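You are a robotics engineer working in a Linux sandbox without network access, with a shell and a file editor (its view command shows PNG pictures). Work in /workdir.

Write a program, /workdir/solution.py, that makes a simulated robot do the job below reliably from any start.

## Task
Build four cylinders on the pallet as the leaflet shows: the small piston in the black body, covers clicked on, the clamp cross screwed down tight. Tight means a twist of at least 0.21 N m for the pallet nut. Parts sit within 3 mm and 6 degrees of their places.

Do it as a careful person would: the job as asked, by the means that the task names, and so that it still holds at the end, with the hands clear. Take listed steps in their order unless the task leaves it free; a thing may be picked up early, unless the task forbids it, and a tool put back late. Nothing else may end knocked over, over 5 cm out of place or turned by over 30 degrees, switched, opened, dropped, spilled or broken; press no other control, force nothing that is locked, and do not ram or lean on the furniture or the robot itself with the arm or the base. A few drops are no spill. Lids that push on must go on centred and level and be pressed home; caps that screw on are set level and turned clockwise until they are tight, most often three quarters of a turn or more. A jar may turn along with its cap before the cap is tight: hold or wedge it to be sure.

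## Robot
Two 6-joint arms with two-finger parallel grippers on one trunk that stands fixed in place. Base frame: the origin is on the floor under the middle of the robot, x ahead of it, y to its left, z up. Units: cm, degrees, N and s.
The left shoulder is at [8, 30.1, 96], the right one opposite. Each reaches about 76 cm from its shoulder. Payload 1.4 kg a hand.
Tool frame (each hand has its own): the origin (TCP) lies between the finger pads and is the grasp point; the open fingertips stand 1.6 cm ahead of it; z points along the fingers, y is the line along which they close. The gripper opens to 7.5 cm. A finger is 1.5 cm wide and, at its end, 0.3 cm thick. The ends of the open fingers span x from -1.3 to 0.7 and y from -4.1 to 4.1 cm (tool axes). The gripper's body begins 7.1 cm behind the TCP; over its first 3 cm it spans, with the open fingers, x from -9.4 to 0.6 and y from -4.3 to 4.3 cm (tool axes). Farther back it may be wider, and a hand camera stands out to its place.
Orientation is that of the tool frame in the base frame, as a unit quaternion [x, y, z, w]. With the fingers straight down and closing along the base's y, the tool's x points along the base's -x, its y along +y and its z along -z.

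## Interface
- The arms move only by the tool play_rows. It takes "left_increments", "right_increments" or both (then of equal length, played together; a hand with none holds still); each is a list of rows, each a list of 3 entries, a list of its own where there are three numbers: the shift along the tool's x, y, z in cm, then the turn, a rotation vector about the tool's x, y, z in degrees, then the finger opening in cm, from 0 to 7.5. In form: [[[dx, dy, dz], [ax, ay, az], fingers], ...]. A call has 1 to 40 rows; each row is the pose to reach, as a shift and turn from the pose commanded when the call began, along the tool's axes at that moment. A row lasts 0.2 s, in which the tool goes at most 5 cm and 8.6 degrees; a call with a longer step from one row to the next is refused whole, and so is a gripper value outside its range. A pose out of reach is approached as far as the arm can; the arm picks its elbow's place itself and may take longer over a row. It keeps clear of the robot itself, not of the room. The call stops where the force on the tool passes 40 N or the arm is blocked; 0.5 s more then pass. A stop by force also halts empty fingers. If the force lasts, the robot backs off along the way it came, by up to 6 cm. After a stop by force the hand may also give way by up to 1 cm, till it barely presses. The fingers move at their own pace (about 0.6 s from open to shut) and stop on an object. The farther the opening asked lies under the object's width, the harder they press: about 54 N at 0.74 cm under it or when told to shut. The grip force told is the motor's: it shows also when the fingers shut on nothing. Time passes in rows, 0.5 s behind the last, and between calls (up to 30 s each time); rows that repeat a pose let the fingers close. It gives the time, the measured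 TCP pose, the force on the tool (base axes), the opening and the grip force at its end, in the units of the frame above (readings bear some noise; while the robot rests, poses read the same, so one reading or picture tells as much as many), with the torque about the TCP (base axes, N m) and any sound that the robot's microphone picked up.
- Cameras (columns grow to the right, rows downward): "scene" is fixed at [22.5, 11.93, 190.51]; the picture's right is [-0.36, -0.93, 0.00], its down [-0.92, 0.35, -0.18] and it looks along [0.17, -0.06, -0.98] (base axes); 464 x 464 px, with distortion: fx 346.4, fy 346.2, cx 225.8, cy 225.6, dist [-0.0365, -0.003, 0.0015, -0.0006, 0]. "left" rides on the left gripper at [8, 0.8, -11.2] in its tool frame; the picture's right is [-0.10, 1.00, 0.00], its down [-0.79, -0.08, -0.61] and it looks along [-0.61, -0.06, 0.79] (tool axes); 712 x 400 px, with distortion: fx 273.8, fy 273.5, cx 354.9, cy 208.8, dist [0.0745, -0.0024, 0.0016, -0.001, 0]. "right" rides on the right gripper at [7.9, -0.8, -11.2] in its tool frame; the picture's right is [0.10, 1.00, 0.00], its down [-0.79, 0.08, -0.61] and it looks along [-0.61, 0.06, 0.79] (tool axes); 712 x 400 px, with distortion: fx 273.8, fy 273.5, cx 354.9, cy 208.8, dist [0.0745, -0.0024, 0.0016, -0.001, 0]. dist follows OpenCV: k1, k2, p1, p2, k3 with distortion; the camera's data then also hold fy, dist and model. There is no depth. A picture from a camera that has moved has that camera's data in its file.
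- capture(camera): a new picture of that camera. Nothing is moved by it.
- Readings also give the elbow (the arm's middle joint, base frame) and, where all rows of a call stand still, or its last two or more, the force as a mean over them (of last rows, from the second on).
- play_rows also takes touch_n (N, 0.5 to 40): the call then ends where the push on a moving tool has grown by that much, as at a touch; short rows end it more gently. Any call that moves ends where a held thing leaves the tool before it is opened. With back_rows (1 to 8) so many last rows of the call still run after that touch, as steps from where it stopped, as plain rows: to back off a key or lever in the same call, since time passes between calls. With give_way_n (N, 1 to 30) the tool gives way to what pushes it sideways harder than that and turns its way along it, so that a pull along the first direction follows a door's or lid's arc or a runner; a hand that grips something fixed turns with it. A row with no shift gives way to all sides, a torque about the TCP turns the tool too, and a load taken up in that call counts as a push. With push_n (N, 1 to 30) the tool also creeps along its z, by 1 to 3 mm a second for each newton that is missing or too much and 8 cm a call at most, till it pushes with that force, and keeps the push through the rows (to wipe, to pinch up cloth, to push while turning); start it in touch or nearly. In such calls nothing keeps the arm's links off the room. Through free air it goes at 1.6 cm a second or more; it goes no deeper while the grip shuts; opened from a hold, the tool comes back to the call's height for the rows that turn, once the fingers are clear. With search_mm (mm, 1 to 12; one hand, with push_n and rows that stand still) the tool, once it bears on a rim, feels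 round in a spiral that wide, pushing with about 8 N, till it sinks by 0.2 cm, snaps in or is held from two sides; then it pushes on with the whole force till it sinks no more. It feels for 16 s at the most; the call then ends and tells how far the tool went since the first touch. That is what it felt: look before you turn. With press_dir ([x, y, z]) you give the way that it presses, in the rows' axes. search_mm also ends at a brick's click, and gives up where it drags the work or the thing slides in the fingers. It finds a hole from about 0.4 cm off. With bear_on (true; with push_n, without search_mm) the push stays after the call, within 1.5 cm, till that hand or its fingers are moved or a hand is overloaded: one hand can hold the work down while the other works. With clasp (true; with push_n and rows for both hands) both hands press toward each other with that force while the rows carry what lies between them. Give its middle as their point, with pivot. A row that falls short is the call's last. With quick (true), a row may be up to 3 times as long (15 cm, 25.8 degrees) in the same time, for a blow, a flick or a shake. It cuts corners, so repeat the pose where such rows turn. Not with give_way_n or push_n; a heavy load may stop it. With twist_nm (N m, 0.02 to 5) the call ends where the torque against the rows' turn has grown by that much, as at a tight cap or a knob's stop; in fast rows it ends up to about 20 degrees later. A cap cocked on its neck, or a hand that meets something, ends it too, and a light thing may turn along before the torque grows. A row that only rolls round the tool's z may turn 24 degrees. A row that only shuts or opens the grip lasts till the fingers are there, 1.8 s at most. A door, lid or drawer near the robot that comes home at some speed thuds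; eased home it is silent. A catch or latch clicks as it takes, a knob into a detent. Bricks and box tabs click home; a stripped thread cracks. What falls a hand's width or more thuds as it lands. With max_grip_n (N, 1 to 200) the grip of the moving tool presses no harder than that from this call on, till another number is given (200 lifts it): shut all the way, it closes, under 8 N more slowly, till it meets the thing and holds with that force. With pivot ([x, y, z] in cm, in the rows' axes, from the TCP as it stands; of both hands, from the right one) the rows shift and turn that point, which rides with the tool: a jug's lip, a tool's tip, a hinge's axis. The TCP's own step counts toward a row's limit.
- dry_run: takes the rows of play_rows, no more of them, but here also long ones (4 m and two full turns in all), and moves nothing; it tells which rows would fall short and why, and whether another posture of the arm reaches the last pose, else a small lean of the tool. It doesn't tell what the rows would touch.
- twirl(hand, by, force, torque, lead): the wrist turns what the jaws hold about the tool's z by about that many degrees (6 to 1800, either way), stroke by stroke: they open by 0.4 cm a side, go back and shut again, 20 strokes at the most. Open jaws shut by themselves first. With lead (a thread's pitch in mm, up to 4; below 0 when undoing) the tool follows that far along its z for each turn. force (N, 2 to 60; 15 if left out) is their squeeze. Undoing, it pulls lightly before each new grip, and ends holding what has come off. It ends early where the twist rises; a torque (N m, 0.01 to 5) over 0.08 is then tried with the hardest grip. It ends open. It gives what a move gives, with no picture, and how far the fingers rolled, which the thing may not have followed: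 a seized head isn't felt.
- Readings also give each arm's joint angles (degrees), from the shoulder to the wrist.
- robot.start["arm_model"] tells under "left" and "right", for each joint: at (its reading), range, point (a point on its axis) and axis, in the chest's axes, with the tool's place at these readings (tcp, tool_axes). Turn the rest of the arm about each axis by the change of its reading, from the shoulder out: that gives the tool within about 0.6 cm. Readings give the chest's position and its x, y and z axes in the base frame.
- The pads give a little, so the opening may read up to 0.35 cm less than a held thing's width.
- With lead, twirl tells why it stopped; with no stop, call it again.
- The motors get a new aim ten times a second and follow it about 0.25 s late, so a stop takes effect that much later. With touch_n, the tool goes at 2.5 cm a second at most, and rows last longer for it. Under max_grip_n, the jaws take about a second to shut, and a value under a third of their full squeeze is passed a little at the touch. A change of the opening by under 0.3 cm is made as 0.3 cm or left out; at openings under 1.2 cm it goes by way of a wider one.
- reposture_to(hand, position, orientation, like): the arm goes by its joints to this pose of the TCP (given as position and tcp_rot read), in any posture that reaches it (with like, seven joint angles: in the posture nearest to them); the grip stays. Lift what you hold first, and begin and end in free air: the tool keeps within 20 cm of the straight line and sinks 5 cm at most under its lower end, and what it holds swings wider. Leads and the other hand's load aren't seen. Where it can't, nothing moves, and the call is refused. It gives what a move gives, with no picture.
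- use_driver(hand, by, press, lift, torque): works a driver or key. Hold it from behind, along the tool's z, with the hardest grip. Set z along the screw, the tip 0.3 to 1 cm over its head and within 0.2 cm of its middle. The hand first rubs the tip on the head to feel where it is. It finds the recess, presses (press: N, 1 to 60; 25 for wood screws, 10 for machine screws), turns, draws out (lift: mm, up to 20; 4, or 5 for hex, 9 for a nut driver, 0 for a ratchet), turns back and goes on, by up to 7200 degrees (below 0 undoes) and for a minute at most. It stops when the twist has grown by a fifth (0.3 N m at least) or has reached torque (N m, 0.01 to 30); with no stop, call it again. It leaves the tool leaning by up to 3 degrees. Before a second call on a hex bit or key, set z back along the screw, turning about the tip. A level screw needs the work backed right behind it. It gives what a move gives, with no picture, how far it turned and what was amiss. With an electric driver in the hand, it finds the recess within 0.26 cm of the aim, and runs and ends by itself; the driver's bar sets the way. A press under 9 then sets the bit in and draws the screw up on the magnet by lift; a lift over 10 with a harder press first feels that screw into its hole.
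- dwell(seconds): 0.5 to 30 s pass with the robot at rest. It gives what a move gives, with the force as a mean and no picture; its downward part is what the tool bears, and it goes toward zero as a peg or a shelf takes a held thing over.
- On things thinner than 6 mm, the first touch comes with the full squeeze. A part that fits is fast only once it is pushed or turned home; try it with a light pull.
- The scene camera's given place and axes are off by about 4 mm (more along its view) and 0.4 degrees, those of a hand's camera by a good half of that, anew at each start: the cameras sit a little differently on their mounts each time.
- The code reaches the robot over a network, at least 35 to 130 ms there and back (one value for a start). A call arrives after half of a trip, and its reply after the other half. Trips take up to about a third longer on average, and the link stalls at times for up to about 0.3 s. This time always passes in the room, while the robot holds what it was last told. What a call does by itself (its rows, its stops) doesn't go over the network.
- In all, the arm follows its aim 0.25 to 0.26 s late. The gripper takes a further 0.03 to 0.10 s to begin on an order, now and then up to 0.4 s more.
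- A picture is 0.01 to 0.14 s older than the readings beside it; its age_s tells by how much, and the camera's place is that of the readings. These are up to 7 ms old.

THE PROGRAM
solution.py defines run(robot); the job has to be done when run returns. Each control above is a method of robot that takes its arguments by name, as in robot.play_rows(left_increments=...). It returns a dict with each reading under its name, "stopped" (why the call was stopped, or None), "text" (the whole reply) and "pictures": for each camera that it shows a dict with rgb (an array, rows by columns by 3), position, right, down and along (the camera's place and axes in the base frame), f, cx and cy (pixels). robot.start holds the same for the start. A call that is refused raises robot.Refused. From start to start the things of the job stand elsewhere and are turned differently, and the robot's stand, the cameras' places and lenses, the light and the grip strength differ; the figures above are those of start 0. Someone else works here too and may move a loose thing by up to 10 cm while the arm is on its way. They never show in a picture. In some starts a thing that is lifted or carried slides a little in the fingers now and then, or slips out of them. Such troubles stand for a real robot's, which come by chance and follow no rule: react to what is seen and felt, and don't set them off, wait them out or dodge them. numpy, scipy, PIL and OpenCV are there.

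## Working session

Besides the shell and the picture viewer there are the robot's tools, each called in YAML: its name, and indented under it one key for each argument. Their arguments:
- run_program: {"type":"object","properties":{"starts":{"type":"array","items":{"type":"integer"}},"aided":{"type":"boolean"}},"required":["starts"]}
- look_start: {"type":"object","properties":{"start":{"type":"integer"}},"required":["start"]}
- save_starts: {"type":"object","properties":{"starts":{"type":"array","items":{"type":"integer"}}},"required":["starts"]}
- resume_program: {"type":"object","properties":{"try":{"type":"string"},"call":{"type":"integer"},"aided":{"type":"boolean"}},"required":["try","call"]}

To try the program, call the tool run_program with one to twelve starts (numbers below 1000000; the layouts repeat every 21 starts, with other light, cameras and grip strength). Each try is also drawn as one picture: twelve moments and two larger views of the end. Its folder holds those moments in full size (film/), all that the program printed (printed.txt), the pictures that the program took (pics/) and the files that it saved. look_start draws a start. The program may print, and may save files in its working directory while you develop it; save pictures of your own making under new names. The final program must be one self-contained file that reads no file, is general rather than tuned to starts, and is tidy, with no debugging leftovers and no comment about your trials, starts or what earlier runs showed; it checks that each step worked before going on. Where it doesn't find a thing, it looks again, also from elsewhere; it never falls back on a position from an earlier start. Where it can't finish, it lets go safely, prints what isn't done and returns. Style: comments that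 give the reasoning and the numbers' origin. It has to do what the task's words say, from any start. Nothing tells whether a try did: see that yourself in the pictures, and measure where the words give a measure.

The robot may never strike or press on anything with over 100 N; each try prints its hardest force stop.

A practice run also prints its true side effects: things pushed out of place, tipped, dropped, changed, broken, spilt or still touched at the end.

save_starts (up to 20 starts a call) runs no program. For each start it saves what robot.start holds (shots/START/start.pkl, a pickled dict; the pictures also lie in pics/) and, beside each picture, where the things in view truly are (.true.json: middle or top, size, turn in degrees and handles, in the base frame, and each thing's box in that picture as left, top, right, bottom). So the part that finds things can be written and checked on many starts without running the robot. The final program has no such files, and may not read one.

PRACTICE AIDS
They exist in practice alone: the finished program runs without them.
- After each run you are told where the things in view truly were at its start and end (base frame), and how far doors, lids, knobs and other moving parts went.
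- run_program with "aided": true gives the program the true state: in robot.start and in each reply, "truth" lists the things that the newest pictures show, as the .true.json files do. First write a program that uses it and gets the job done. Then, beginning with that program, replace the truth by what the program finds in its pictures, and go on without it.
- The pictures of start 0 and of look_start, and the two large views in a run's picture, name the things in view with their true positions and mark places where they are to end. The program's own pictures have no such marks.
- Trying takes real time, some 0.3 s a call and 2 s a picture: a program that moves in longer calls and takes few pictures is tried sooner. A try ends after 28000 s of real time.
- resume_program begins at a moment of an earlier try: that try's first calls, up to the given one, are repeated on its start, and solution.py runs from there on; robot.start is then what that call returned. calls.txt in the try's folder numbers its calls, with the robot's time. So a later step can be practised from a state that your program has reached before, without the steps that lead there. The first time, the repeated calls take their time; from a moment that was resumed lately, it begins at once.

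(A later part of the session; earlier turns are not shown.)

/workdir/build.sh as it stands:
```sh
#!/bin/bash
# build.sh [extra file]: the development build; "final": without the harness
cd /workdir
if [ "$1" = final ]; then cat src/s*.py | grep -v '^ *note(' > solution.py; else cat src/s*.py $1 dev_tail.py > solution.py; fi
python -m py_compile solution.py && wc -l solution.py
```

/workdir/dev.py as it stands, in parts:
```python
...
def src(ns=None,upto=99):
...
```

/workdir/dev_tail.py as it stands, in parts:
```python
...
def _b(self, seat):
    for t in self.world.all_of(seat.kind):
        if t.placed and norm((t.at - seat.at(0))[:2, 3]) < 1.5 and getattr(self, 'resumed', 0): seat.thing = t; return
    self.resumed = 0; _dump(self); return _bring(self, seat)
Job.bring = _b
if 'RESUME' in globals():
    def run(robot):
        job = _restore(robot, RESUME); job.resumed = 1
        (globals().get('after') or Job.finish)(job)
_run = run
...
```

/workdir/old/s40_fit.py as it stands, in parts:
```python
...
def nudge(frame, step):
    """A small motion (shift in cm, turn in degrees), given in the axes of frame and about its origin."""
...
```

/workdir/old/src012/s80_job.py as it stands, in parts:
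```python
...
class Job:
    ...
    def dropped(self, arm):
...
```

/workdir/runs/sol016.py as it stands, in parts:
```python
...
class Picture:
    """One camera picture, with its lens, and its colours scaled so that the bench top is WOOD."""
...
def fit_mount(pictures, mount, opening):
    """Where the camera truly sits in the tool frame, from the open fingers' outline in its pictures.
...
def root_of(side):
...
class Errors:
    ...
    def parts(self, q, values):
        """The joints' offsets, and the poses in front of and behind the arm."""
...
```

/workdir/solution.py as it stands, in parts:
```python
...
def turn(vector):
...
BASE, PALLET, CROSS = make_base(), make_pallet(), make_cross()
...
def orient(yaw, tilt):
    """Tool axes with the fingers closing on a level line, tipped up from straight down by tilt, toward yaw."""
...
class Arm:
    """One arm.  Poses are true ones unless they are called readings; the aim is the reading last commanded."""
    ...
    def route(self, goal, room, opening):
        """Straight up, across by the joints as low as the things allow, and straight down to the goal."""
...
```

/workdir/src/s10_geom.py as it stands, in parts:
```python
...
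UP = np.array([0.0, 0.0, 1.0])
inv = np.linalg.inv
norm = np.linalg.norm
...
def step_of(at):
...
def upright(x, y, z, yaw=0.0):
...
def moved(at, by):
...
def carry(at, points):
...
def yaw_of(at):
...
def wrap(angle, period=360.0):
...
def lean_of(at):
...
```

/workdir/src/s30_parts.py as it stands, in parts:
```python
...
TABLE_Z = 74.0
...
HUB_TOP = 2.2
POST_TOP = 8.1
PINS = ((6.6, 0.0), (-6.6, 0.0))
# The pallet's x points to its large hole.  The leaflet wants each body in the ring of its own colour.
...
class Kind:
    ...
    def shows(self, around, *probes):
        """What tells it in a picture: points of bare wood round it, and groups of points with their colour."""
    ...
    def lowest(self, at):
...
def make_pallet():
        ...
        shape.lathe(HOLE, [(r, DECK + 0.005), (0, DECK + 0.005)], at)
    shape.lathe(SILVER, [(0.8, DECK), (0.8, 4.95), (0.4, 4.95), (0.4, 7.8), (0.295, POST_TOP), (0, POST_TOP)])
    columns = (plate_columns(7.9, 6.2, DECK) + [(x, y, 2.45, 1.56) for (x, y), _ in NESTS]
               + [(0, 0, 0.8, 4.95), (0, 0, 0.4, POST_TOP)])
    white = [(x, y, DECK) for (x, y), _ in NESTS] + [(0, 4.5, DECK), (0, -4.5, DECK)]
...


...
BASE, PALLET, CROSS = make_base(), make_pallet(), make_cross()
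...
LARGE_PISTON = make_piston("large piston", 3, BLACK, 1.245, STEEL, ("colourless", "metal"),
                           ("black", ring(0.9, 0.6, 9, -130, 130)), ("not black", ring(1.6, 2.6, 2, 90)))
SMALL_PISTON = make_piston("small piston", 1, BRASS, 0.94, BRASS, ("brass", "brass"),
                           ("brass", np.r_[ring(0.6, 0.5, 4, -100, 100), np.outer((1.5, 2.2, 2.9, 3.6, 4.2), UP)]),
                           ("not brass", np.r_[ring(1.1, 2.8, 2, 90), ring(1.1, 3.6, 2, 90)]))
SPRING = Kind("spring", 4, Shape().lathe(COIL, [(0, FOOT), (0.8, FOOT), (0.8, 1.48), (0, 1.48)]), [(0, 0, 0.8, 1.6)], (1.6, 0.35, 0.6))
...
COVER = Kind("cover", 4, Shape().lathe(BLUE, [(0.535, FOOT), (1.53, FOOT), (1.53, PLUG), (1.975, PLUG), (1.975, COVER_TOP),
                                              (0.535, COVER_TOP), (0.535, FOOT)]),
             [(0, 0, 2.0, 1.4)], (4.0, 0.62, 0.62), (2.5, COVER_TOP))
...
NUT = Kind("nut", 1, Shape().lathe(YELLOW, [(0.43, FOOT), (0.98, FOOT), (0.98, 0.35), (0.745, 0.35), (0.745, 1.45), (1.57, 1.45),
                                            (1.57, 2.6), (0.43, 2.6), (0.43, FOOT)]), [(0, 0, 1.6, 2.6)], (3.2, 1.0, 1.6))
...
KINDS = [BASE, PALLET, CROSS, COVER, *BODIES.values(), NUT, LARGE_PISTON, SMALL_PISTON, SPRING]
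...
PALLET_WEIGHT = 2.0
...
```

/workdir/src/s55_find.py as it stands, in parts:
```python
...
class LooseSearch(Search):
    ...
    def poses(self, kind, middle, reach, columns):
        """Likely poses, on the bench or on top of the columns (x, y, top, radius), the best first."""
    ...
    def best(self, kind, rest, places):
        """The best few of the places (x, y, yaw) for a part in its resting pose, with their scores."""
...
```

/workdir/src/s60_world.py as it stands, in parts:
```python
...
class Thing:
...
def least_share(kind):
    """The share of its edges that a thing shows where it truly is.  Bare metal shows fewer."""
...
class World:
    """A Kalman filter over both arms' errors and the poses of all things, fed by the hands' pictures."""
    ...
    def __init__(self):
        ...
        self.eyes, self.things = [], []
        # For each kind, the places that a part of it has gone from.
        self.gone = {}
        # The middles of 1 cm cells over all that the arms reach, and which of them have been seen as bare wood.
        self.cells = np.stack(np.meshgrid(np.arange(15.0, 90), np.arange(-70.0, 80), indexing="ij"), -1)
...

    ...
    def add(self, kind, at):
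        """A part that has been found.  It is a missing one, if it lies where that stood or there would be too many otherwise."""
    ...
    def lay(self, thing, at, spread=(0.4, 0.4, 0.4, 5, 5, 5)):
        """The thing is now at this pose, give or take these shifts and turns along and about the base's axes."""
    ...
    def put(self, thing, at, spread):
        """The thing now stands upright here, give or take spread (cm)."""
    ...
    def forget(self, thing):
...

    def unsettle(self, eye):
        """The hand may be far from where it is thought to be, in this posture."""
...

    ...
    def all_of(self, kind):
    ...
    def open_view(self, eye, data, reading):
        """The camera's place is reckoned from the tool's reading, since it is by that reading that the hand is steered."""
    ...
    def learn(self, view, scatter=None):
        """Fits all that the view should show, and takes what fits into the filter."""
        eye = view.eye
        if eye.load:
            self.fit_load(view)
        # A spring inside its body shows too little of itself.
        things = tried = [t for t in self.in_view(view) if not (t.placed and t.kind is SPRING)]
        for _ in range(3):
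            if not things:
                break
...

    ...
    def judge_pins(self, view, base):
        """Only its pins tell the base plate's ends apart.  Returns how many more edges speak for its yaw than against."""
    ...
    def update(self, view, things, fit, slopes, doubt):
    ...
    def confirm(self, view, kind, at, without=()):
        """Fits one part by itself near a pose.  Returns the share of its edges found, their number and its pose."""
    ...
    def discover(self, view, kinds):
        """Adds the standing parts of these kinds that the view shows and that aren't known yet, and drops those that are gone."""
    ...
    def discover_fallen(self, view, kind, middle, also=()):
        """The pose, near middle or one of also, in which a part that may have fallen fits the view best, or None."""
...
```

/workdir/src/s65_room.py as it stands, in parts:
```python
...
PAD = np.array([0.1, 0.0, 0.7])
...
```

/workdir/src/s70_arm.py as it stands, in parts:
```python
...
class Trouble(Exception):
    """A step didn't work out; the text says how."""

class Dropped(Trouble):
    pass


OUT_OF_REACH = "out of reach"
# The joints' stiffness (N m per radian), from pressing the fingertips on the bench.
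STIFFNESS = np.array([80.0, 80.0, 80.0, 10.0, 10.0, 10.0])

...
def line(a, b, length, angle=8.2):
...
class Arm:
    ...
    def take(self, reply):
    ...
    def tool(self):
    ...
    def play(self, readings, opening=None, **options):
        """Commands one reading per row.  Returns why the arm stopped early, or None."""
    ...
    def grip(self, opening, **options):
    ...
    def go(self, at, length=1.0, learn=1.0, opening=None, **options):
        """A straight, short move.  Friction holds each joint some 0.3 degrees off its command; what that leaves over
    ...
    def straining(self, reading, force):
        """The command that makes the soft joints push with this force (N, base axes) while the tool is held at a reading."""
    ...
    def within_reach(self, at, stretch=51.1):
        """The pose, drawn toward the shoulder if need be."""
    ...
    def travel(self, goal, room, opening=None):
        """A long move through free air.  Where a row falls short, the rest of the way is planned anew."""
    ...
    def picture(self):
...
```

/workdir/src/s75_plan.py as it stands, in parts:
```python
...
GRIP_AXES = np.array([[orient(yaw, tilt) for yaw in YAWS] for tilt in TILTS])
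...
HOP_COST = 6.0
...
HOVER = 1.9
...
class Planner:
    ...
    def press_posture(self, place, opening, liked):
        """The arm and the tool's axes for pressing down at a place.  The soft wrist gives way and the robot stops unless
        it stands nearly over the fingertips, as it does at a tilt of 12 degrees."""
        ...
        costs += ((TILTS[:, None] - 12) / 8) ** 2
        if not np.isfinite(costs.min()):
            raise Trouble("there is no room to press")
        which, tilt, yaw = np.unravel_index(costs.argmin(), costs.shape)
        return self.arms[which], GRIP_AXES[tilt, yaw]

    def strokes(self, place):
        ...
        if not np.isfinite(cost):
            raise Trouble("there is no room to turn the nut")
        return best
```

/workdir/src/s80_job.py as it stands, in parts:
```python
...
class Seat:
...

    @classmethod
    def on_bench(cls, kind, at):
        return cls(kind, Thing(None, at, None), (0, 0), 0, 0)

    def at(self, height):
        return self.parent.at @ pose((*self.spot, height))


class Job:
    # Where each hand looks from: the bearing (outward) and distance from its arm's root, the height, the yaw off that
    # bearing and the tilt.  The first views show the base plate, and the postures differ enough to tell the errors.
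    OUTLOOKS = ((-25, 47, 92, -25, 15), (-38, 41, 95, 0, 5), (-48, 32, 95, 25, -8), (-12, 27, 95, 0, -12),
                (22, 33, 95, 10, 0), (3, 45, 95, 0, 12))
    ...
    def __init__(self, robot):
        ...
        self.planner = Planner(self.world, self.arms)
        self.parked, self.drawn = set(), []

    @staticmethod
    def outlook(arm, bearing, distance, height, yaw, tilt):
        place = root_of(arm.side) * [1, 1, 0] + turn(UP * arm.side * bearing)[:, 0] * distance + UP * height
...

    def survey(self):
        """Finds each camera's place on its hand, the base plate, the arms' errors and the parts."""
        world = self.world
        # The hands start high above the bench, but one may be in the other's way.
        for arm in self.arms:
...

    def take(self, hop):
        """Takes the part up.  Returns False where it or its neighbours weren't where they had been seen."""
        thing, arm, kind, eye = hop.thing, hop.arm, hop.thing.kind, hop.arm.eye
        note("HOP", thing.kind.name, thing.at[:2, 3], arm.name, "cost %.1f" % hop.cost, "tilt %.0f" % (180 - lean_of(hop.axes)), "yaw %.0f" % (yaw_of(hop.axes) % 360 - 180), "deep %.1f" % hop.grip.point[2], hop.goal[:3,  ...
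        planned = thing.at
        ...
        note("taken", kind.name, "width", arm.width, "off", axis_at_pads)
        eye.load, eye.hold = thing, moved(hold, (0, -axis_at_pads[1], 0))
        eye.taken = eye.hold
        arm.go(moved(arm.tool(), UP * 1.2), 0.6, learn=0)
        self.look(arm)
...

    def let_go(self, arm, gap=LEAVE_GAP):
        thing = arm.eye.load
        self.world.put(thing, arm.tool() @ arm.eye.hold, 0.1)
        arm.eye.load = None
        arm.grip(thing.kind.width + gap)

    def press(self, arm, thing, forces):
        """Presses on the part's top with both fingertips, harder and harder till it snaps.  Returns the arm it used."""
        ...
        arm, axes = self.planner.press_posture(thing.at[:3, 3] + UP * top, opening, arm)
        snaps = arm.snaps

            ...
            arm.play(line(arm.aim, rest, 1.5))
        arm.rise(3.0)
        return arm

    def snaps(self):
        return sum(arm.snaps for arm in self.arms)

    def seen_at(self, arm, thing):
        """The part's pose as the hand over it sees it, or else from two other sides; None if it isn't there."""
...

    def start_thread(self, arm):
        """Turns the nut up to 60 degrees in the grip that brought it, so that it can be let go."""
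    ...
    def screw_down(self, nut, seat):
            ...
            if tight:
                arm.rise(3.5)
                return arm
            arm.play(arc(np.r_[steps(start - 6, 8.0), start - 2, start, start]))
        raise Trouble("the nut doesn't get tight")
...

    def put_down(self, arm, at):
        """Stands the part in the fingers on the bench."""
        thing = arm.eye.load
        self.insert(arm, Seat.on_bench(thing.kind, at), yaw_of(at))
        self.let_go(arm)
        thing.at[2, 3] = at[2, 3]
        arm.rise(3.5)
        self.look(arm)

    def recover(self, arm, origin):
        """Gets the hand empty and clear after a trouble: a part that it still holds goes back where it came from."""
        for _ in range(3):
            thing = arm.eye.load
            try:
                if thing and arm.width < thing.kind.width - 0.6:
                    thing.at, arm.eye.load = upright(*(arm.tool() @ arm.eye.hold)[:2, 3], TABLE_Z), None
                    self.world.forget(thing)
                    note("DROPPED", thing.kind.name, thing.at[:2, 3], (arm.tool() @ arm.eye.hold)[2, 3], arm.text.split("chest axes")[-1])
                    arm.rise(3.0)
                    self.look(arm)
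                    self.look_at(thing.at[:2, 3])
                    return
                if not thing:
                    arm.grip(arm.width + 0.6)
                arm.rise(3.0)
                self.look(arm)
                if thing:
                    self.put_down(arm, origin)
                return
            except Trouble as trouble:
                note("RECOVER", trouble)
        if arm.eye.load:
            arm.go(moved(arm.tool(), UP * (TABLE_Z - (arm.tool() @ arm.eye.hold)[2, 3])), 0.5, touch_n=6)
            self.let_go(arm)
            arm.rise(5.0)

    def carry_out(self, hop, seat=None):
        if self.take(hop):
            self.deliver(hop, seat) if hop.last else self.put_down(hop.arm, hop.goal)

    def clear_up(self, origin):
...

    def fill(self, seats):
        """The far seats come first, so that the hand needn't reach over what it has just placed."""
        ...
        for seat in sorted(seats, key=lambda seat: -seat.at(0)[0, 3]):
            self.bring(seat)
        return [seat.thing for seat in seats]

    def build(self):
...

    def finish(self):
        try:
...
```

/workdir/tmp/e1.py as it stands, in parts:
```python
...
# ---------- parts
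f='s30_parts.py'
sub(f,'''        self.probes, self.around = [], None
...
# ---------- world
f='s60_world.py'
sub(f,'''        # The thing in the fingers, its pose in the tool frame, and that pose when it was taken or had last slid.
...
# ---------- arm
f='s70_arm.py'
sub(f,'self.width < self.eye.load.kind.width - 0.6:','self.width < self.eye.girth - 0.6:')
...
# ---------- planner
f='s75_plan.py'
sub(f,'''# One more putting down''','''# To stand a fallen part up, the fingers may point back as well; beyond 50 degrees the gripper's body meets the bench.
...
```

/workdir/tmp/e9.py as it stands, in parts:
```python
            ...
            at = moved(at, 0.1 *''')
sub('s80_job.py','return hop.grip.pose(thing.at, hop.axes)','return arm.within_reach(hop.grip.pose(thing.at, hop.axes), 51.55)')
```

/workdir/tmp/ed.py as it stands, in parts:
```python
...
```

```bash
cd /workdir/tmp && cat > e2.py <<'E'
from ed import *
f='s60_world.py'
sub(f,'''        # For each kind, the places that a part of it has gone from.
        self.gone = {}
''','''        # For each kind, the places that a part of it has gone from; and the kinds of those that have only just fallen.
        self.gone, self.dropped = {}, []
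''')
sub(f,'''    def unsettle(self''','''    def drop(self, thing):
        self.forget(thing)
        self.dropped.append(thing.kind)

    def unsettle(self''')
f='s70_arm.py'
sub(f,'''class Dropped(Trouble):
    pass
''','''class Dropped(Trouble):
    """The part has left the fingers."""


class Hopeless(Trouble):
    """Trying again wouldn't help."""
''')
f='s75_plan.py'
sub(f,'''        if not np.isfinite(costs.min()):
            raise Trouble("there is no room to press")
        which, tilt, yaw = np.unravel_index(costs.argmin(), costs.shape)
        return self.arms[which], GRIP_AXES[tilt, yaw]
''','''        which, tilt, yaw = np.unravel_index(costs.argmin(), costs.shape)
        return (self.arms[which], GRIP_AXES[tilt, yaw]) if np.isfinite(costs.min()) else None
''')
sub(f,'for pressing down at a place.  The soft','for pressing down at a place, or None.  The soft')
sub(f,'raise Trouble("there is no room to turn the nut")','raise Hopeless("there is no room to turn the nut")')
f='s80_job.py'
sub(f,'''    @classmethod
    def on_bench(cls, kind, at):
        return cls(kind, Thing(None, at, None), (0, 0), 0, 0)

''','')
sub(f,'''        return self.parent.at @ pose((*self.spot, height))
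''','''        return self.parent.at @ pose((*self.spot, height))

    def holds(self, at):
        """Whether a part at this pose has found the way in, so that pressing would bring it home."""
        askew = abs(wrap(yaw_of(at) - yaw_of(self.parent.at), self.kind.period)) if self.kind.period else 0
        return norm((at - self.at(0))[:2, 3]) < 0.4 and at[2, 3] < self.at(self.entry)[2, 3] + 0.2 and lean_of(at) < 20 and askew < 5
''')
sub(f,'''        self.parked, self.drawn = set(), []
''','''        self.parked, self.drawn = set(), []
        self.to_do = ["the pallet on the pins", "the bodies in their rings", "the pistons", "the springs", "the covers clicked on",
                      "the clamp cross", "the nut screwed tight"]
''')
span(f,'    def survey(self):','    def take(self, hop):','''    def working(self):
        return min(self.arms, key=lambda arm: arm in self.parked)

    def survey(self):
        """Finds each camera's place on its hand, the base plate, the arms' errors and the parts."""
        # The hands start high above the bench, but one may be in the other's way.
        for arm in self.arms:
            arm.play(line(arm.aim, self.outlook(arm, *self.PARK), 4.6))
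        for askew in (0, -12, 12):
            votes = [self.sweep(arm, askew) for arm in self.arms]
            note("pins", [np.round(v) for v in votes])
            if all(votes):
                base = self.world.all_of(BASE)[0]
                base.at = base.at @ upright(0, 0, 0, 0 if sum(map(sum, votes)) > 0 else 180)
                note("counts", [(k.name, len(self.world.all_of(k))) for k in KINDS if len(self.world.all_of(k)) != k.count])
                return
        raise Hopeless("the base plate isn't to be seen")

    def sweep(self, arm, askew):
        """One hand's round of pictures.  Returns what each one that shows the base plate says about its pins."""
        world, pictures, votes = self.world, [], []
        for bearing, *rest in self.OUTLOOKS:
            rows = line(arm.aim, self.outlook(arm, bearing + askew, *rest), 4.6)
            arm.play(rows + rows[-1:])
            pictures.append(arm.picture())
        arm.play(line(arm.aim, self.outlook(arm, *self.PARK), 4.6))
        self.parked.add(arm)
        arm.eye.mount, share = fit_mount([Picture(data) for data, _ in pictures], arm.eye.given_mount, arm.width)
        note("mount", step_of(arm.eye.given_mount @ inv(arm.eye.mount)), share)
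        for data, reading in pictures:
            view = world.open_view(arm.eye, data, reading)
            for base in world.all_of(BASE) or world.discover(view, [BASE])[:1]:
                base.placed = True
                world.learn(view)
                votes += [world.judge_pins(view, base)] if base in view.poses and view.shows(base) else []
                new = world.discover(view, KINDS[1:])
                note("new", [(t.kind.name, t.at[:2, 3]) for t in new])
        return votes

    def look(self, arm, scatter=None):
        """A picture from where the hand is.  What isn't where it was, or is still missing, is looked for in it."""
        view = arm.look(scatter)
        kinds = [kind for kind in KINDS if sum(not t.misses for t in self.world.all_of(kind)) < kind.count and kind not in self.world.dropped]
        if kinds:
            new = self.world.discover(view, kinds)
            note("looked for", [k.name for k in kinds], "new", [(t.kind.name, t.at[:2, 3]) for t in new])
        return view

    def look_at(self, place, yaw=0, scatter=None):
        """A picture of a place on the bench, taken from 15 cm before it by the nearer arm."""
        arm = min(self.arms, key=lambda arm: norm((place[:2] - root_of(arm.side)[:2])) - 6 * (arm not in self.parked))
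        out = place[:2] - root_of(arm.side)[:2]
        bearing = np.degrees(np.arctan2(out[1], out[0]))
        distance = np.clip(norm(out) - 8, 26, 58)
        # The camera, 8 cm behind and 11 cm above the tool, looks 38 degrees farther ahead than the fingers point.
        tilt = np.clip(np.degrees(np.arctan2(norm(out) - distance + 8, 25)) - 30 + np.clip(distance - 42, 0, 20), -15, 30)
        at = self.outlook(arm, arm.side * bearing, distance, 89, 0, tilt)
        spin = upright(*place[:2], 0, yaw) @ inv(upright(*place[:2], 0))
        self.travel(arm, arm.within_reach(spin @ at), 7.5)
        return self.look(arm, scatter)

    def free(self, kind):
        return [t for t in self.world.all_of(kind) if not (t.placed or t.misses)]

    def outposts(self, kind, count, bench=()):
        """Places and yaws to look for a part: round where the last ones have gone from, and then again from other sides."""
        near = [place + by for place in self.world.gone.get(kind, [])[-count:] for by in ((0, 0), (-7, 7), (-7, -7), (8, 0))]
        return [(np.array(place, float), yaw) for yaw in (0, 35, -35) for place in near + list(bench)]

    def spot_fallen(self, view, kind, place, yaw, also=()):
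        """The part that this view shows lying about, once a view from another side agrees; or None."""
        at = self.world.discover_fallen(view, kind, place, also)
        if at is None:
            return None
        note("FALLEN?", kind.name, at[:3, 3], "lean %.0f" % lean_of(at))
        thing = self.world.add(kind, at)
        self.world.lay(thing, at)
        for other in (40, -40) if yaw == 0 else (0, -yaw):
            view = self.look_at(at[:2, 3], other)
            if view.shows(thing) and view.shares[thing] > least_share(kind) + 0.1:
                note("FALLEN", kind.name, thing.at[:3, 3], "lean %.0f" % lean_of(thing.at), view.shares[thing], view.counts[thing])
                if not kind.fallen(thing.at):
                    self.world.put(thing, pose((*thing.at[:2, 3], TABLE_Z), thing.at[:3, :3]), 0.15)
                return thing
        self.world.things = [t for t in self.world.things if t is not thing]
        return None

    def trace(self, seat=None):
        """Looks where the parts that have just fallen are.  Returns the one that has fallen into the seat, or None."""
        world, lucky = self.world, None
        while world.dropped:
            kind = world.dropped[-1]
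            also = [seat.at(height) for height in {seat.home, seat.release}] if seat and seat.kind is kind else []
            for place, yaw in self.outposts(kind, 1):
                view = self.look_at(place, yaw)
                thing = self.spot_fallen(view, kind, place, yaw, also)
                if thing and also and seat.holds(thing.at):
                    world.put(thing, thing.at, 0.1)
                    thing.placed, lucky = True, thing
                if thing or view.eye is self.working().eye and world.discover(self.working().look(), [kind]):
                    break
            world.dropped.pop()
        return lucky

    def find(self, kind):
        """Looks for a free part, standing or fallen, where one was last seen and then all over the bench."""
        for thing in [t for t in self.world.all_of(kind) if t.misses]:
            self.world.gone.setdefault(kind, []).append(thing.at[:2, 3])
        for place, yaw in self.outposts(kind, 2, [(x, y) for y in (52, 32, 12, -8, -28, -48) for x in (30, 48, 66)]):
            view = self.look_at(place, yaw)
            if self.free(kind) or self.spot_fallen(view, kind, place, yaw):
                return
        raise Hopeless(f"no {kind.name} is to be seen")

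    def choose(self, seat, askew):
        """The first hop for the free part of the right kind that is easiest to bring.  A fallen one comes first, since it
        may lie in the way."""
        kind, planner = seat.kind, self.planner
        if not self.free(kind):
            self.find(kind)
        goal, rise = seat.at(seat.release), seat.entry - seat.release + HOVER
        for fallen in (True, False):
            things = [thing for thing in self.free(kind) if kind.fallen(thing.at) == fallen]
            steady = [thing for thing in things if lean_of(thing.at) < 35]
            hop = cheapest(planner.plan(thing, goal, rise, False, askew) for thing in steady)
            if not (hop and hop.cost < HOP_COST + 2):
                hop = (cheapest(planner.plan(thing, goal, rise, True, askew) for thing in steady)
                       or cheapest(planner.turn_over(thing) for thing in things if fallen and not kind.period)
                       or cheapest(map(planner.make_way, steady)))
            if hop:
                return hop
        raise Hopeless(f"no {kind.name} is within reach")

''')
sub(f,'''                if thing or view.eye is self.working().eye and world.discover(self.working().look(), [kind]):''','''                if thing or world.discover(view, [kind]):''')
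sub(f,'"deep %.1f" % hop.grip.point[2], ','type(hop.grip).__name__, "lean %.0f to %.0f" % (lean_of(thing.at), lean_of(hop.goal)), ')
sub(f,'''        eye.load, eye.hold = thing, moved(hold, (0, -axis_at_pads[1], 0))
        eye.taken = eye.hold
''','''        eye.load, eye.girth = thing, kind.width
        eye.taken = eye.hold = moved(hold, (0, -axis_at_pads[1], 0))
''')
sub(f,'''    def let_go(self, arm, gap=LEAVE_GAP):
        thing = arm.eye.load
        self.world.put(thing, arm.tool() @ arm.eye.hold, 0.1)
        arm.eye.load = None
        arm.grip(thing.kind.width + gap)
''','''    def let_go(self, arm):
        thing = arm.eye.load
        self.world.put(thing, arm.tool() @ arm.eye.hold, 0.1)
        arm.eye.load = None
        arm.grip(thing.kind.width + LEAVE_GAP)
''')
span(f,'    def press(self, arm, thing, forces):','        snaps = arm.snaps','''    def press(self, thing, forces):
        """Presses on the part's top with both fingertips, harder and harder till it snaps.  Returns False if it can't."""
        opening, top = thing.kind.press
        posture = self.planner.press_posture(thing.at[:3, 3] + UP * top, opening, self.working())
        if not posture:
            return False
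        arm, axes = posture
''')
sub(f,'''        arm.rise(3.0)
        return arm

    def snaps''','''        arm.rise(3.0)
        return True

    def snaps''')
span(f,'    def seen_at(self','    def start_thread','''    def seen_at(self, thing):
        """The part's pose as the hand over it sees it, or else from two other sides; None if it isn't there."""
        for yaw in (None, 30, -30):
            view = self.look_at(thing.at[:2, 3], yaw, {thing: UNSEATED}) if yaw else self.look(self.working(), {thing: UNSEATED})
            if thing.kind is SPRING:
                share, count, at = self.world.confirm(view, SPRING, thing.at, [thing])
                note("spring", share, count)
                if share >= least_share(SPRING) and count >= 3:
                    return thing.at
            elif thing in view.poses and view.shows(thing):
                return view.poses[thing]
        return None

    def seated(self, thing, seat, snaps):
        """Looks whether the part that was let go sits at home, and presses it down while it doesn't."""
        kind = thing.kind
        for attempt in range(4):
            at = self.seen_at(thing)
            if at is None:
                note("NOT SEEN", kind.name)
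                self.world.drop(thing)
                return False
            off = (at - seat.at(seat.home))[:3, 3]
            note("stands", kind.name, off, "lean %.1f" % lean_of(at))
            clicked = kind is not COVER or self.snaps() > snaps or attempt and off[2] < 0.1
            # The task allows 0.3 cm and 6 degrees; a picture tells them to 0.1 cm and a degree.
            if clicked and norm(off[:2]) < 0.25 and off[2] < 0.2 and lean_of(at) < 4:
                thing.at[2, 3] = seat.at(seat.home)[2, 3]
                return True
            if kind is NUT:
                raise Trouble(f"the nut sticks {off[2]:.1f} cm above the clamp cross")
            thing.at[2, 3] = max(at[2, 3], seat.at(seat.home)[2, 3])
            # Covers snap at 15 to 25 N; whatever else hangs needs only a nudge.
            if attempt == 3 or not seat.holds(at) or not self.press(thing, (12, 16, 20, 24, 28) if kind is COVER else (4 + 3 * attempt,)):
                break
            if self.snaps() > snaps:
                thing.at[2, 3] = seat.at(seat.home)[2, 3]
        self.world.lay(thing, at)
        thing.placed = False
        return False

''')
sub(f,'''                arm.rise(3.5)
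                return arm
''','''                arm.rise(3.5)
                return
''')
span(f,'    def put_down(self','    def fill(self','''    def put_down(self, arm, at):
        """Leaves the part in the fingers at this pose.  One that leans will settle, and has to be looked for again."""
        thing = arm.eye.load

        def aim(above):
            return arm.within_reach(moved(at @ inv(arm.eye.hold), UP * above), 51.55)

        self.travel(arm, arm.within_reach(aim(HOVER)))
        self.look(arm)
        arm.go(aim(1.0), 0.5)
        arm.go(aim(0.4), 0.5, 0.7)
        if not self.lower(arm, aim, 0, 0.4):
            raise Trouble(f"something is under the {thing.kind.name}")
        self.let_go(arm)
        thing.at[2, 3] = at[2, 3]
        if thing.kind.fallen(at):
            self.world.drop(thing)
        arm.rise(3.5)
        self.look(arm)

    def recover(self, arm, origin):
        """Gets the hand empty and clear after a trouble: a part that it still holds goes back where it came from."""
        eye = arm.eye
        for _ in range(3):
            thing = eye.load
            try:
                if thing and arm.width < 0.4:
                    note("DROPPED", thing.kind.name, (arm.tool() @ eye.hold)[:3, 3])
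                    thing.at, eye.load = arm.tool() @ eye.hold, None
                    self.world.drop(thing)
                elif thing and arm.width < eye.girth - 0.6:
                    # The pallet has slid so far that the fingers have caught its post by the thin end.
                    note("THREAD", arm.width)
                    eye.girth = arm.width
                    eye.taken = eye.hold = eye.hold @ pose(-UP * (SHOULDER + 0.7 - carry(inv(eye.hold), PAD)[2]))
                elif not thing:
                    arm.grip(arm.width + 0.6)
                arm.rise(3.0)
                self.look(arm)
                if eye.load:
                    self.put_down(arm, origin)
                return
            except Trouble as trouble:
                note("RECOVER", trouble)
        if eye.load:
            # As a last resort it is set down on whatever is under it.
            thing = eye.load
            arm.go(moved(arm.tool(), UP * (TABLE_Z - thing.kind.lowest(arm.tool() @ eye.hold))), 0.5, touch_n=6)
            self.let_go(arm)
            self.world.drop(thing)
            arm.rise(5.0)

    def carry_out(self, hop, seat=None):
        """One hop.  Whatever goes wrong in it, the hand is empty afterwards."""
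        try:
            if self.take(hop):
                self.deliver(hop, seat) if hop.last else self.put_down(hop.arm, hop.goal)
        except Trouble:
            self.recover(self.working(), hop.thing.at)
            raise

    def bring(self, seat):
        """Brings a part to its seat.  After a failure, grips from another side are liked best."""
        thing, failures, snaps = None, 0, self.snaps()
        for _ in range(24):
            try:
                thing = self.trace(seat) or thing
                if not (thing in self.world.things and thing.placed):
                    hop = self.choose(seat, (0, 30, -30)[failures % 3])
                    thing = hop.thing
                    self.carry_out(hop, seat)
                if thing.placed and seat.kind is NUT:
                    self.screw_down(thing, seat)
                if thing.placed and self.seated(thing, seat, snaps):
                    seat.thing = thing
                    return
            except Trouble as trouble:
                note("FAILURE", trouble)
                failures += 1
                if failures == 8 or isinstance(trouble, Hopeless):
                    raise
                self.draw_back()
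        raise Trouble(f"the {seat.kind.name} doesn't stay in its place")

    def draw_back(self):
        """Opens the empty hand a little and lifts it off whatever it has met."""
        arm = self.working()
        if arm not in self.parked and arm.tool()[2, 3] < TABLE_Z + 12:
            arm.grip(arm.width + 0.6)
            arm.rise(3.0)

    def draw_in(self):
        """Brings those parts nearer that the growing work could put out of reach."""
        for _ in range(8):
            try:
                self.trace()
                room = self.planner.final_room()
                far = [t for kind in KINDS[2:] for t in self.free(kind) if self.drawn.count(t) < 2 and not kind.fallen(t.at)
                       and self.planner.least_cost(kind, t.at, room) > HOP_COST]
                hop = cheapest(map(self.planner.make_way, far))
                if not hop:
                    return
                self.drawn.append(hop.thing)
                self.carry_out(hop)
            except Trouble as trouble:
                note("FAILURE", trouble)
                self.draw_back()

''')
sub(f,'''                elif not thing:
                    arm.grip(arm.width + 0.6)
                arm.rise(3.0)
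                self.look(arm)
                if eye.load:
                    self.put_down(arm, origin)
                return
''','''                if eye.load:
                    arm.rise(3.0)
                    self.look(arm)
                    self.put_down(arm, origin)
                return
''')
sub(f,'"""Gets the hand empty and clear after a trouble:','"""Gets the hand empty after a trouble:')
sub(f,'''            self.world.drop(thing)
            arm.rise(5.0)
''','''            self.world.drop(thing)
''')
sub(f,'''            self.bring(seat)
        return''','''            self.bring(seat)
        del self.to_do[0]
        return''')
span(f,'    def finish(self):',None,'''    def retire(self):
        """Takes the hands away from the work, whatever has happened before."""
        for step in (self.draw_back, *[lambda arm=arm: self.park(arm) for arm in self.arms]):
            try:
                step()
            except Trouble as trouble:
                print(f"A hand isn't back at its side, since {trouble}.")


# How far a part that was just let go may be from where it should be: cm and degrees.
UNSEATED = np.array([0.05, 0.05, 0.3, 1.5, 1.5, 0.3])
TIGHT = 0.36


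def run(robot):
    job = Job(robot)
    try:
        job.survey()
        job.build()
        print("The four cylinders are built and clamped.")
    except Trouble as trouble:
        print(f"Stopped, since {trouble}.  Not done: {', '.join(job.to_do)}.")
        note("TROUBLE", trouble)
    job.retire()
''')
sub('s30_parts.py','POST_TOP = 8.1\n','SHOULDER = 4.95\nPOST_TOP = 8.1\n')
sub('s30_parts.py','(0.8, 4.95), (0.4, 4.95)','(0.8, SHOULDER), (0.4, SHOULDER)')
sub('s30_parts.py','(0, 0, 0.8, 4.95)','(0, 0, 0.8, SHOULDER)')
# harness
f='dev_tail.py'
sub(f,"(globals().get('after') or Job.finish)(job)","job.survey = lambda: None\n        if 'after' in globals(): after(job)\n        else: _finish(job)")
sub(f,"if 'RESUME' in globals():","""def _finish(job):
    try: job.build(); print('done')
    except Trouble as t: print('not done', t); note('TROUBLE', t)
    job.retire()
if 'RESUME' in globals():""")
sub(f,"        if t.placed and norm((t.at - seat.at(0))[:2, 3]) < 1.5 and getattr(self, 'resumed', 0): seat.thing = t; return","        if t.placed and norm((t.at - seat.at(0))[:2, 3]) < 1.5 and getattr(self, 'resumed', 0): seat.thing = t; return")
E
python e2.py && cd .. && cat > tmp/ex_short.py <<'E'
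_fill = Job.fill
def _f(self, seats):
    if seats[0].kind in (SMALL_PISTON, LARGE_PISTON): raise Trouble('SHORT RUN OK')
    return _fill(self, seats)
Job.fill = _f
_out = Job.outposts
Job.outposts = lambda self, *a: _out(self, *a)[:22]
E
./build.sh tmp/ex_short.py && python tmp/lint.py; python tmp/sv.py 016_start28 016_start31 016_start26
```

```text
2470 solution.py
undefined {'RESUME'}
unused {'load_fit', 'resumed'}
016_start28 [('spring', 5)] [('small piston', 1, array([ 35.9, -22.2]))] [('bla', array([0.3, 0.3, 0.3, 0.4, 0.3, 0.3], dtype=float32)), ('sil', array([0.7, 0.7], dtype=float32))]Traceback (most recent call last):
  File "/workdir/tmp/sv.py", line 19, in <module>
    job=survey(run); W=job.world
  File "/workdir/tmp/sv.py", line 16, in survey
    job=Job(F()); job.survey(); return job
                  ~~~~~~~~~~^^
  File "/workdir/src/s80_job.py", line 67, in survey
    votes = [self.sweep(arm, askew) for arm in self.arms]
             ~~~~~~~~~~^^^^^^^^^^^^
  File "/workdir/src/s80_job.py", line 82, in sweep
    pictures.append(arm.picture())
                    ~~~~~~~~~~~^^
  File "/workdir/src/s70_arm.py", line 190, in picture
    return self.robot.capture(camera=self.name)["pictures"][self.name], self.reading
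           ~~~~~~~~~~~~~~~~~~^^^^^^^^^^^^^^^^^^
  File "/workdir/tmp/sv.py", line 15, in capture
    def capture(s,camera): s.k+=1; return caps[s.k-1][1]
                                          ~~~~^^^^^^^
IndexError: list index out of range
```

```bash
cd /workdir/tmp && cat > e3.py <<'E'
from ed import *
f='s80_job.py'
span(f,'        for askew in (0, -12, 12):','    def look(self, arm','''        for askew in (0, -12, 12):
            shots = [(arm.eye, *shot) for arm in self.arms for shot in self.sweep(arm, askew)]
            # All else is measured against the base plate, so a picture that shows it comes first.
            for k, shot in enumerate(shots):
                for base in world.discover(world.open_view(*shot), [BASE])[:1]:
                    base.placed, votes = True, 0
                    for view in (world.open_view(*shot) for shot in shots[k:] + shots[:k]):
                        world.learn(view)
                        votes += world.judge_pins(view, base) if base in view.poses and view.shows(base) else 0
                        new = world.discover(view, KINDS[1:])
                        note("new", votes, [(t.kind.name, t.at[:2, 3]) for t in new])
                    base.at = base.at @ upright(0, 0, 0, 0 if votes > 0 else 180)
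                    note("counts", [(k.name, len(self.world.all_of(k))) for k in KINDS if len(self.world.all_of(k)) != k.count])
                    return
        raise Hopeless("the base plate isn't to be seen")

    def sweep(self, arm, askew):
        """One hand's round of pictures, each with its reading.  They also tell where its camera sits."""
        shots = []
        for bearing, *rest in self.OUTLOOKS:
            rows = line(arm.aim, self.outlook(arm, bearing + askew, *rest), 4.6)
            arm.play(rows + rows[-1:])
            shots.append(arm.picture())
        arm.play(line(arm.aim, self.outlook(arm, *self.PARK), 4.6))
        self.parked.add(arm)
        arm.eye.mount, share = fit_mount([Picture(data) for data, _ in shots], arm.eye.given_mount, arm.width)
        note("mount", step_of(arm.eye.given_mount @ inv(arm.eye.mount)), share)
        return shots

''')
sub(f,'''        # The hands start high above''','''        world = self.world
        # The hands start high above''')
E
python e3.py && cd .. && cat > tmp/sv2.py <<'E'
import sys; sys.path.insert(0,'/workdir/tmp')
import sv,numpy as np
S=sv.S; globals().update(S)
L=World.learn; out=[]
def learn(self,view,scatter=None):
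    L(self,view,scatter); b=self.all_of(BASE)[0]
    out.append('%s%.1f:%d/%d'%('lr'[view.eye.slot>0],view.shares.get(b,0),sum(view.shows(t) for t in view.shares),sum(c>=4 for c in view.counts.values())))
World.learn=learn
for run in sys.argv[1:]:
    out.clear(); job=sv.survey(run); W=job.world
    print(run,'yaw %.0f'%yaw_of(W.all_of(BASE)[0].at),' '.join(out),[(k.name, len(W.all_of(k))) for k in KINDS if len(W.all_of(k)) != k.count],[(t.kind.name,t.misses) for t in W.things if t.misses])
E
(python tmp/sv2.py $(ls runs | grep -E '^016_') > tmp/p1.txt 2>&1 &  python tmp/sv2.py $(ls runs | grep -E '^014_') > tmp/p2.txt 2>&1; wait); cat tmp/p1.txt tmp/p2.txt
```

```text
016_start26 yaw -89 l0.9:1/1 l0.9:7/7 l1.0:6/6 l0.8:6/6 l0.9:6/6 l0.9:2/3 r1.0:10/10 r0.9:9/10 r0.9:7/7 r0.0:9/9 r0.0:5/5 r1.0:7/7 [] []
016_start28 yaw -90 l0.9:1/1 l0.9:6/6 l0.9:8/8 l0.9:8/8 l0.8:7/7 l0.9:5/5 r0.9:8/8 r0.9:9/9 r1.0:9/9 r0.9:9/10 r0.0:5/5 r1.0:4/4 [('spring', 5)] [('small piston', 1)]
016_start30 yaw -90 l1.0:1/1 l1.0:9/9 l1.0:6/6 l0.0:5/5 l0.0:3/4 l1.0:4/4 r1.0:8/9 r1.0:8/8 r1.0:10/10 r1.0:8/8 r1.0:8/8 r1.0:6/6 [] []
016_start31 yaw -90 r0.9:1/1 r0.9:5/5 r0.9:5/5 r0.9:9/9 r1.0:7/7 r1.0:4/4 l1.0:10/11 l1.0:11/11 l1.0:6/7 l0.0:5/5 l0.0:5/5 l1.0:6/6 [('spring', 5)] [('cover', 1)]
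016_start34 yaw -88 l1.0:1/1 l1.0:6/6 l1.0:7/7 l1.0:6/6 l1.0:4/4 r1.0:7/7 r0.9:10/10 r1.0:9/9 r1.0:12/12 r0.0:5/5 r1.0:4/4 l1.0:10/10 [] []
016_start35 yaw -90 l1.0:1/1 l1.0:7/7 l1.0:4/4 l1.0:9/9 l1.0:6/6 l1.0:4/4 r1.0:8/8 r0.9:10/10 r1.0:11/11 r1.0:12/12 r0.0:6/6 r1.0:5/5 [] []
016_start36 yaw -90 l1.0:1/1 l1.0:7/7 l1.0:6/7 l1.0:10/10 l1.0:3/3 l1.0:4/4 r0.9:7/7 r0.9:11/11 r1.0:8/8 r1.0:12/12 r0.0:5/5 r1.0:7/7 [] []
016_start37 yaw -92 l1.0:1/1 l1.0:8/8 l1.0:6/6 l1.0:5/5 l0.0:4/4 l0.9:4/4 r1.0:9/9 r1.0:11/11 r0.9:8/8 r1.0:9/9 r1.0:8/8 r1.0:10/10 [] []
016_start38 yaw -92 l1.0:1/1 l1.0:10/10 l1.0:7/8 l1.0:11/12 l1.0:5/5 l1.0:4/4 r1.0:10/10 r1.0:12/12 r1.0:12/12 r1.0:10/10 r0.0:4/4 r1.0:3/3 [('cover', 3)] []
016_start39 yaw -91 l0.9:1/1 l0.9:9/9 l0.9:6/6 l1.0:9/9 l0.9:4/4 l0.9:4/4 r0.9:9/9 r1.0:13/13 r1.0:10/10 r0.9:11/11 r0.0:5/5 r1.0:5/5 [] []
016_start40 yaw -91 l1.0:1/1 l1.0:10/10 l1.0:6/6 l1.0:7/7 l1.0:5/5 l1.0:4/4 r1.0:9/11 r0.9:13/13 r1.0:9/9 r0.0:9/9 r0.0:6/6 r1.0:8/8 [] []
016_start41 yaw -90 l1.0:1/1 l1.0:8/8 l1.0:5/6 l1.0:5/5 l1.0:6/6 l1.0:5/5 r0.9:10/10 r0.9:11/11 r1.0:8/8 r0.9:11/11 r0.0:8/8 r1.0:7/7 [('spring', 5)] []
014_start1 yaw -91 l1.0:1/1 l1.0:7/7 l1.0:6/7 l1.0:6/6 l0.0:4/4 l1.0:4/4 r1.0:8/8 r1.0:6/6 r1.0:9/9 r1.0:7/7 r0.0:9/9 r1.0:5/5 [] []
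014_start10 yaw -90 r1.0:1/1 r1.0:6/6 r0.9:5/5 r1.0:9/9 r1.0:7/7 r1.0:4/4 l1.0:10/11 l1.0:10/11 l0.9:5/5 l0.0:5/5 l0.0:4/5 l1.0:6/6 [] [('silver body', 1)]
014_start11 yaw -92 l1.0:1/1 l1.0:7/7 l1.0:4/4 l0.9:8/8 l0.0:2/2 l1.0:5/5 r0.5:2/9 r0.9:10/11 r1.0:7/8 r1.0:9/9 r1.0:7/7 r1.0:5/5 [] []
014_start12 yaw -88 l1.0:1/1 l1.0:7/7 l1.0:5/5 l1.0:7/7 l1.0:5/5 l1.0:5/5 r1.0:9/10 r1.0:10/10 r1.0:9/9 r1.0:10/11 r0.0:6/6 r1.0:5/5 [] [('small piston', 1)]
014_start13 yaw -88 l1.0:1/1 l1.0:6/6 l1.0:7/7 l1.0:6/6 l1.0:4/4 r1.0:8/8 r0.9:9/10 r1.0:9/9 r1.0:12/12 r0.0:5/5 r1.0:4/4 l1.0:9/9 [] []
014_start14 yaw -90 l1.0:1/1 l1.0:7/7 l1.0:6/6 l1.0:9/9 l1.0:4/4 l0.0:0/3 r1.0:8/8 r1.0:10/10 r1.0:12/12 r1.0:12/12 r0.0:6/6 r1.0:5/5 [] []
014_start15 yaw -89 l1.0:1/1 l1.0:8/8 l0.9:7/7 l1.0:11/11 l0.9:4/4 l1.0:4/4 r1.0:7/8 r0.9:10/11 r1.0:9/9 r0.9:11/11 r0.0:4/4 r1.0:6/6 [('spring', 3)] []
014_start2 yaw -91 l1.0:1/1 l1.0:6/6 l0.9:2/2 l0.0:5/5 l0.0:5/6 l0.9:4/4 r1.0:8/8 r1.0:6/6 r1.0:6/6 r1.0:5/5 r1.0:9/9 r1.0:5/5 [] []
014_start6 yaw -92 l1.0:1/1 l1.0:12/12 l1.0:9/9 l1.0:10/10 l1.0:6/6 l1.0:6/6 r1.0:12/12 r0.9:11/12 r0.9:12/12 r0.0:11/11 r0.0:2/2 r0.0:1/1 [] []
014_start7 yaw -90 l1.0:1/1 l1.0:8/8 l1.0:12/12 l1.0:9/10 l1.0:5/5 l1.0:7/7 r1.0:7/7 r1.0:12/12 r1.0:10/10 r0.9:10/10 r0.0:5/5 r1.0:4/4 [('cover', 3)] []
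014_start8 yaw -89 l1.0:1/1 l1.0:9/9 l1.0:8/8 l1.0:10/10 l1.0:5/5 l1.0:3/3 r1.0:7/7 r0.9:9/9 r1.0:13/13 r1.0:12/12 r0.0:5/5 r1.0:4/4 [] []
014_start9 yaw -90 l1.0:1/1 l0.9:9/9 l1.0:7/7 l0.0:5/5 l0.0:3/4 l1.0:4/4 r1.0:8/9 r1.0:9/9 r1.0:11/11 r1.0:8/8 r1.0:8/8 r1.0:6/6 [] []
```

```bash
cd /workdir && cat > tmp/ex_drop.py <<'E'
import random as _random
_travel = Arm.travel
_RND = []; _SEEN = {}
DROP_P = globals().get('DROP_P', {})
def _t(self, goal, room, opening=None):
    load = self.eye.load
    if not _RND: _RND.append(_random.Random(str(self.robot.start['left_position']) + str(self.robot.start['pictures']['left']['f']) + globals().get('SALT', '')))
    r = _RND[0]
    if load and _SEEN.get(load.kind.name, 0) < 1 and r.random() < DROP_P.get(load.kind.name.split()[-1], 0):
        _SEEN[load.kind.name] = 1
        rows = self.route(goal, room, opening)
        if load.kind is PALLET: rows = [self.straining(at, UP * PALLET_WEIGHT) for at in rows]
        k = int(np.clip(r.uniform(0.35, 1.0) * len(rows), 2, len(rows) - 2)); tilt = 0 if load.kind.period else r.choice([0, 0, 30, 45])
        note('FORCED DROP', load.kind.name, k, len(rows), tilt)
        self.play(rows[:k])
        rest = rows[k:k + 3]
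        if tilt:
            sign = -1 if 180 - lean_of(rows[k - 1]) > 30 else 1
            at = moved(rows[k - 1], UP * 1.5); at = at @ pose(axes=turn([0, -sign * tilt, 0]))
            self.play(line(self.aim, at, 2.0)); rest = [self.aim] * 2
        self.eye.load = None
        self.play(rest, load.kind.width + 1.5); self.play([moved(self.aim, UP * (7 if load.kind is PALLET else 1.5))])
        self.eye.load = load; self.grip(0)
    return _travel(self, goal, room, opening)
Arm.travel = _t
E
(echo "DROP_P={'pallet':.8,'body':.7}"; cat tmp/ex_drop.py tmp/ex_short.py) > tmp/ex.py; ./build.sh tmp/ex.py; cp solution.py runs/sol017.py; python - <<'E'
import sys; sys.path.insert(0,'/workdir')
import dev,numpy as np
S=dev.src(); globals().update(S)
print(180-lean_of(pose(axes=orient(0,20))@pose(axes=turn([0,-30,0]))))
E
```

```text
2495 solution.py
50.0
```

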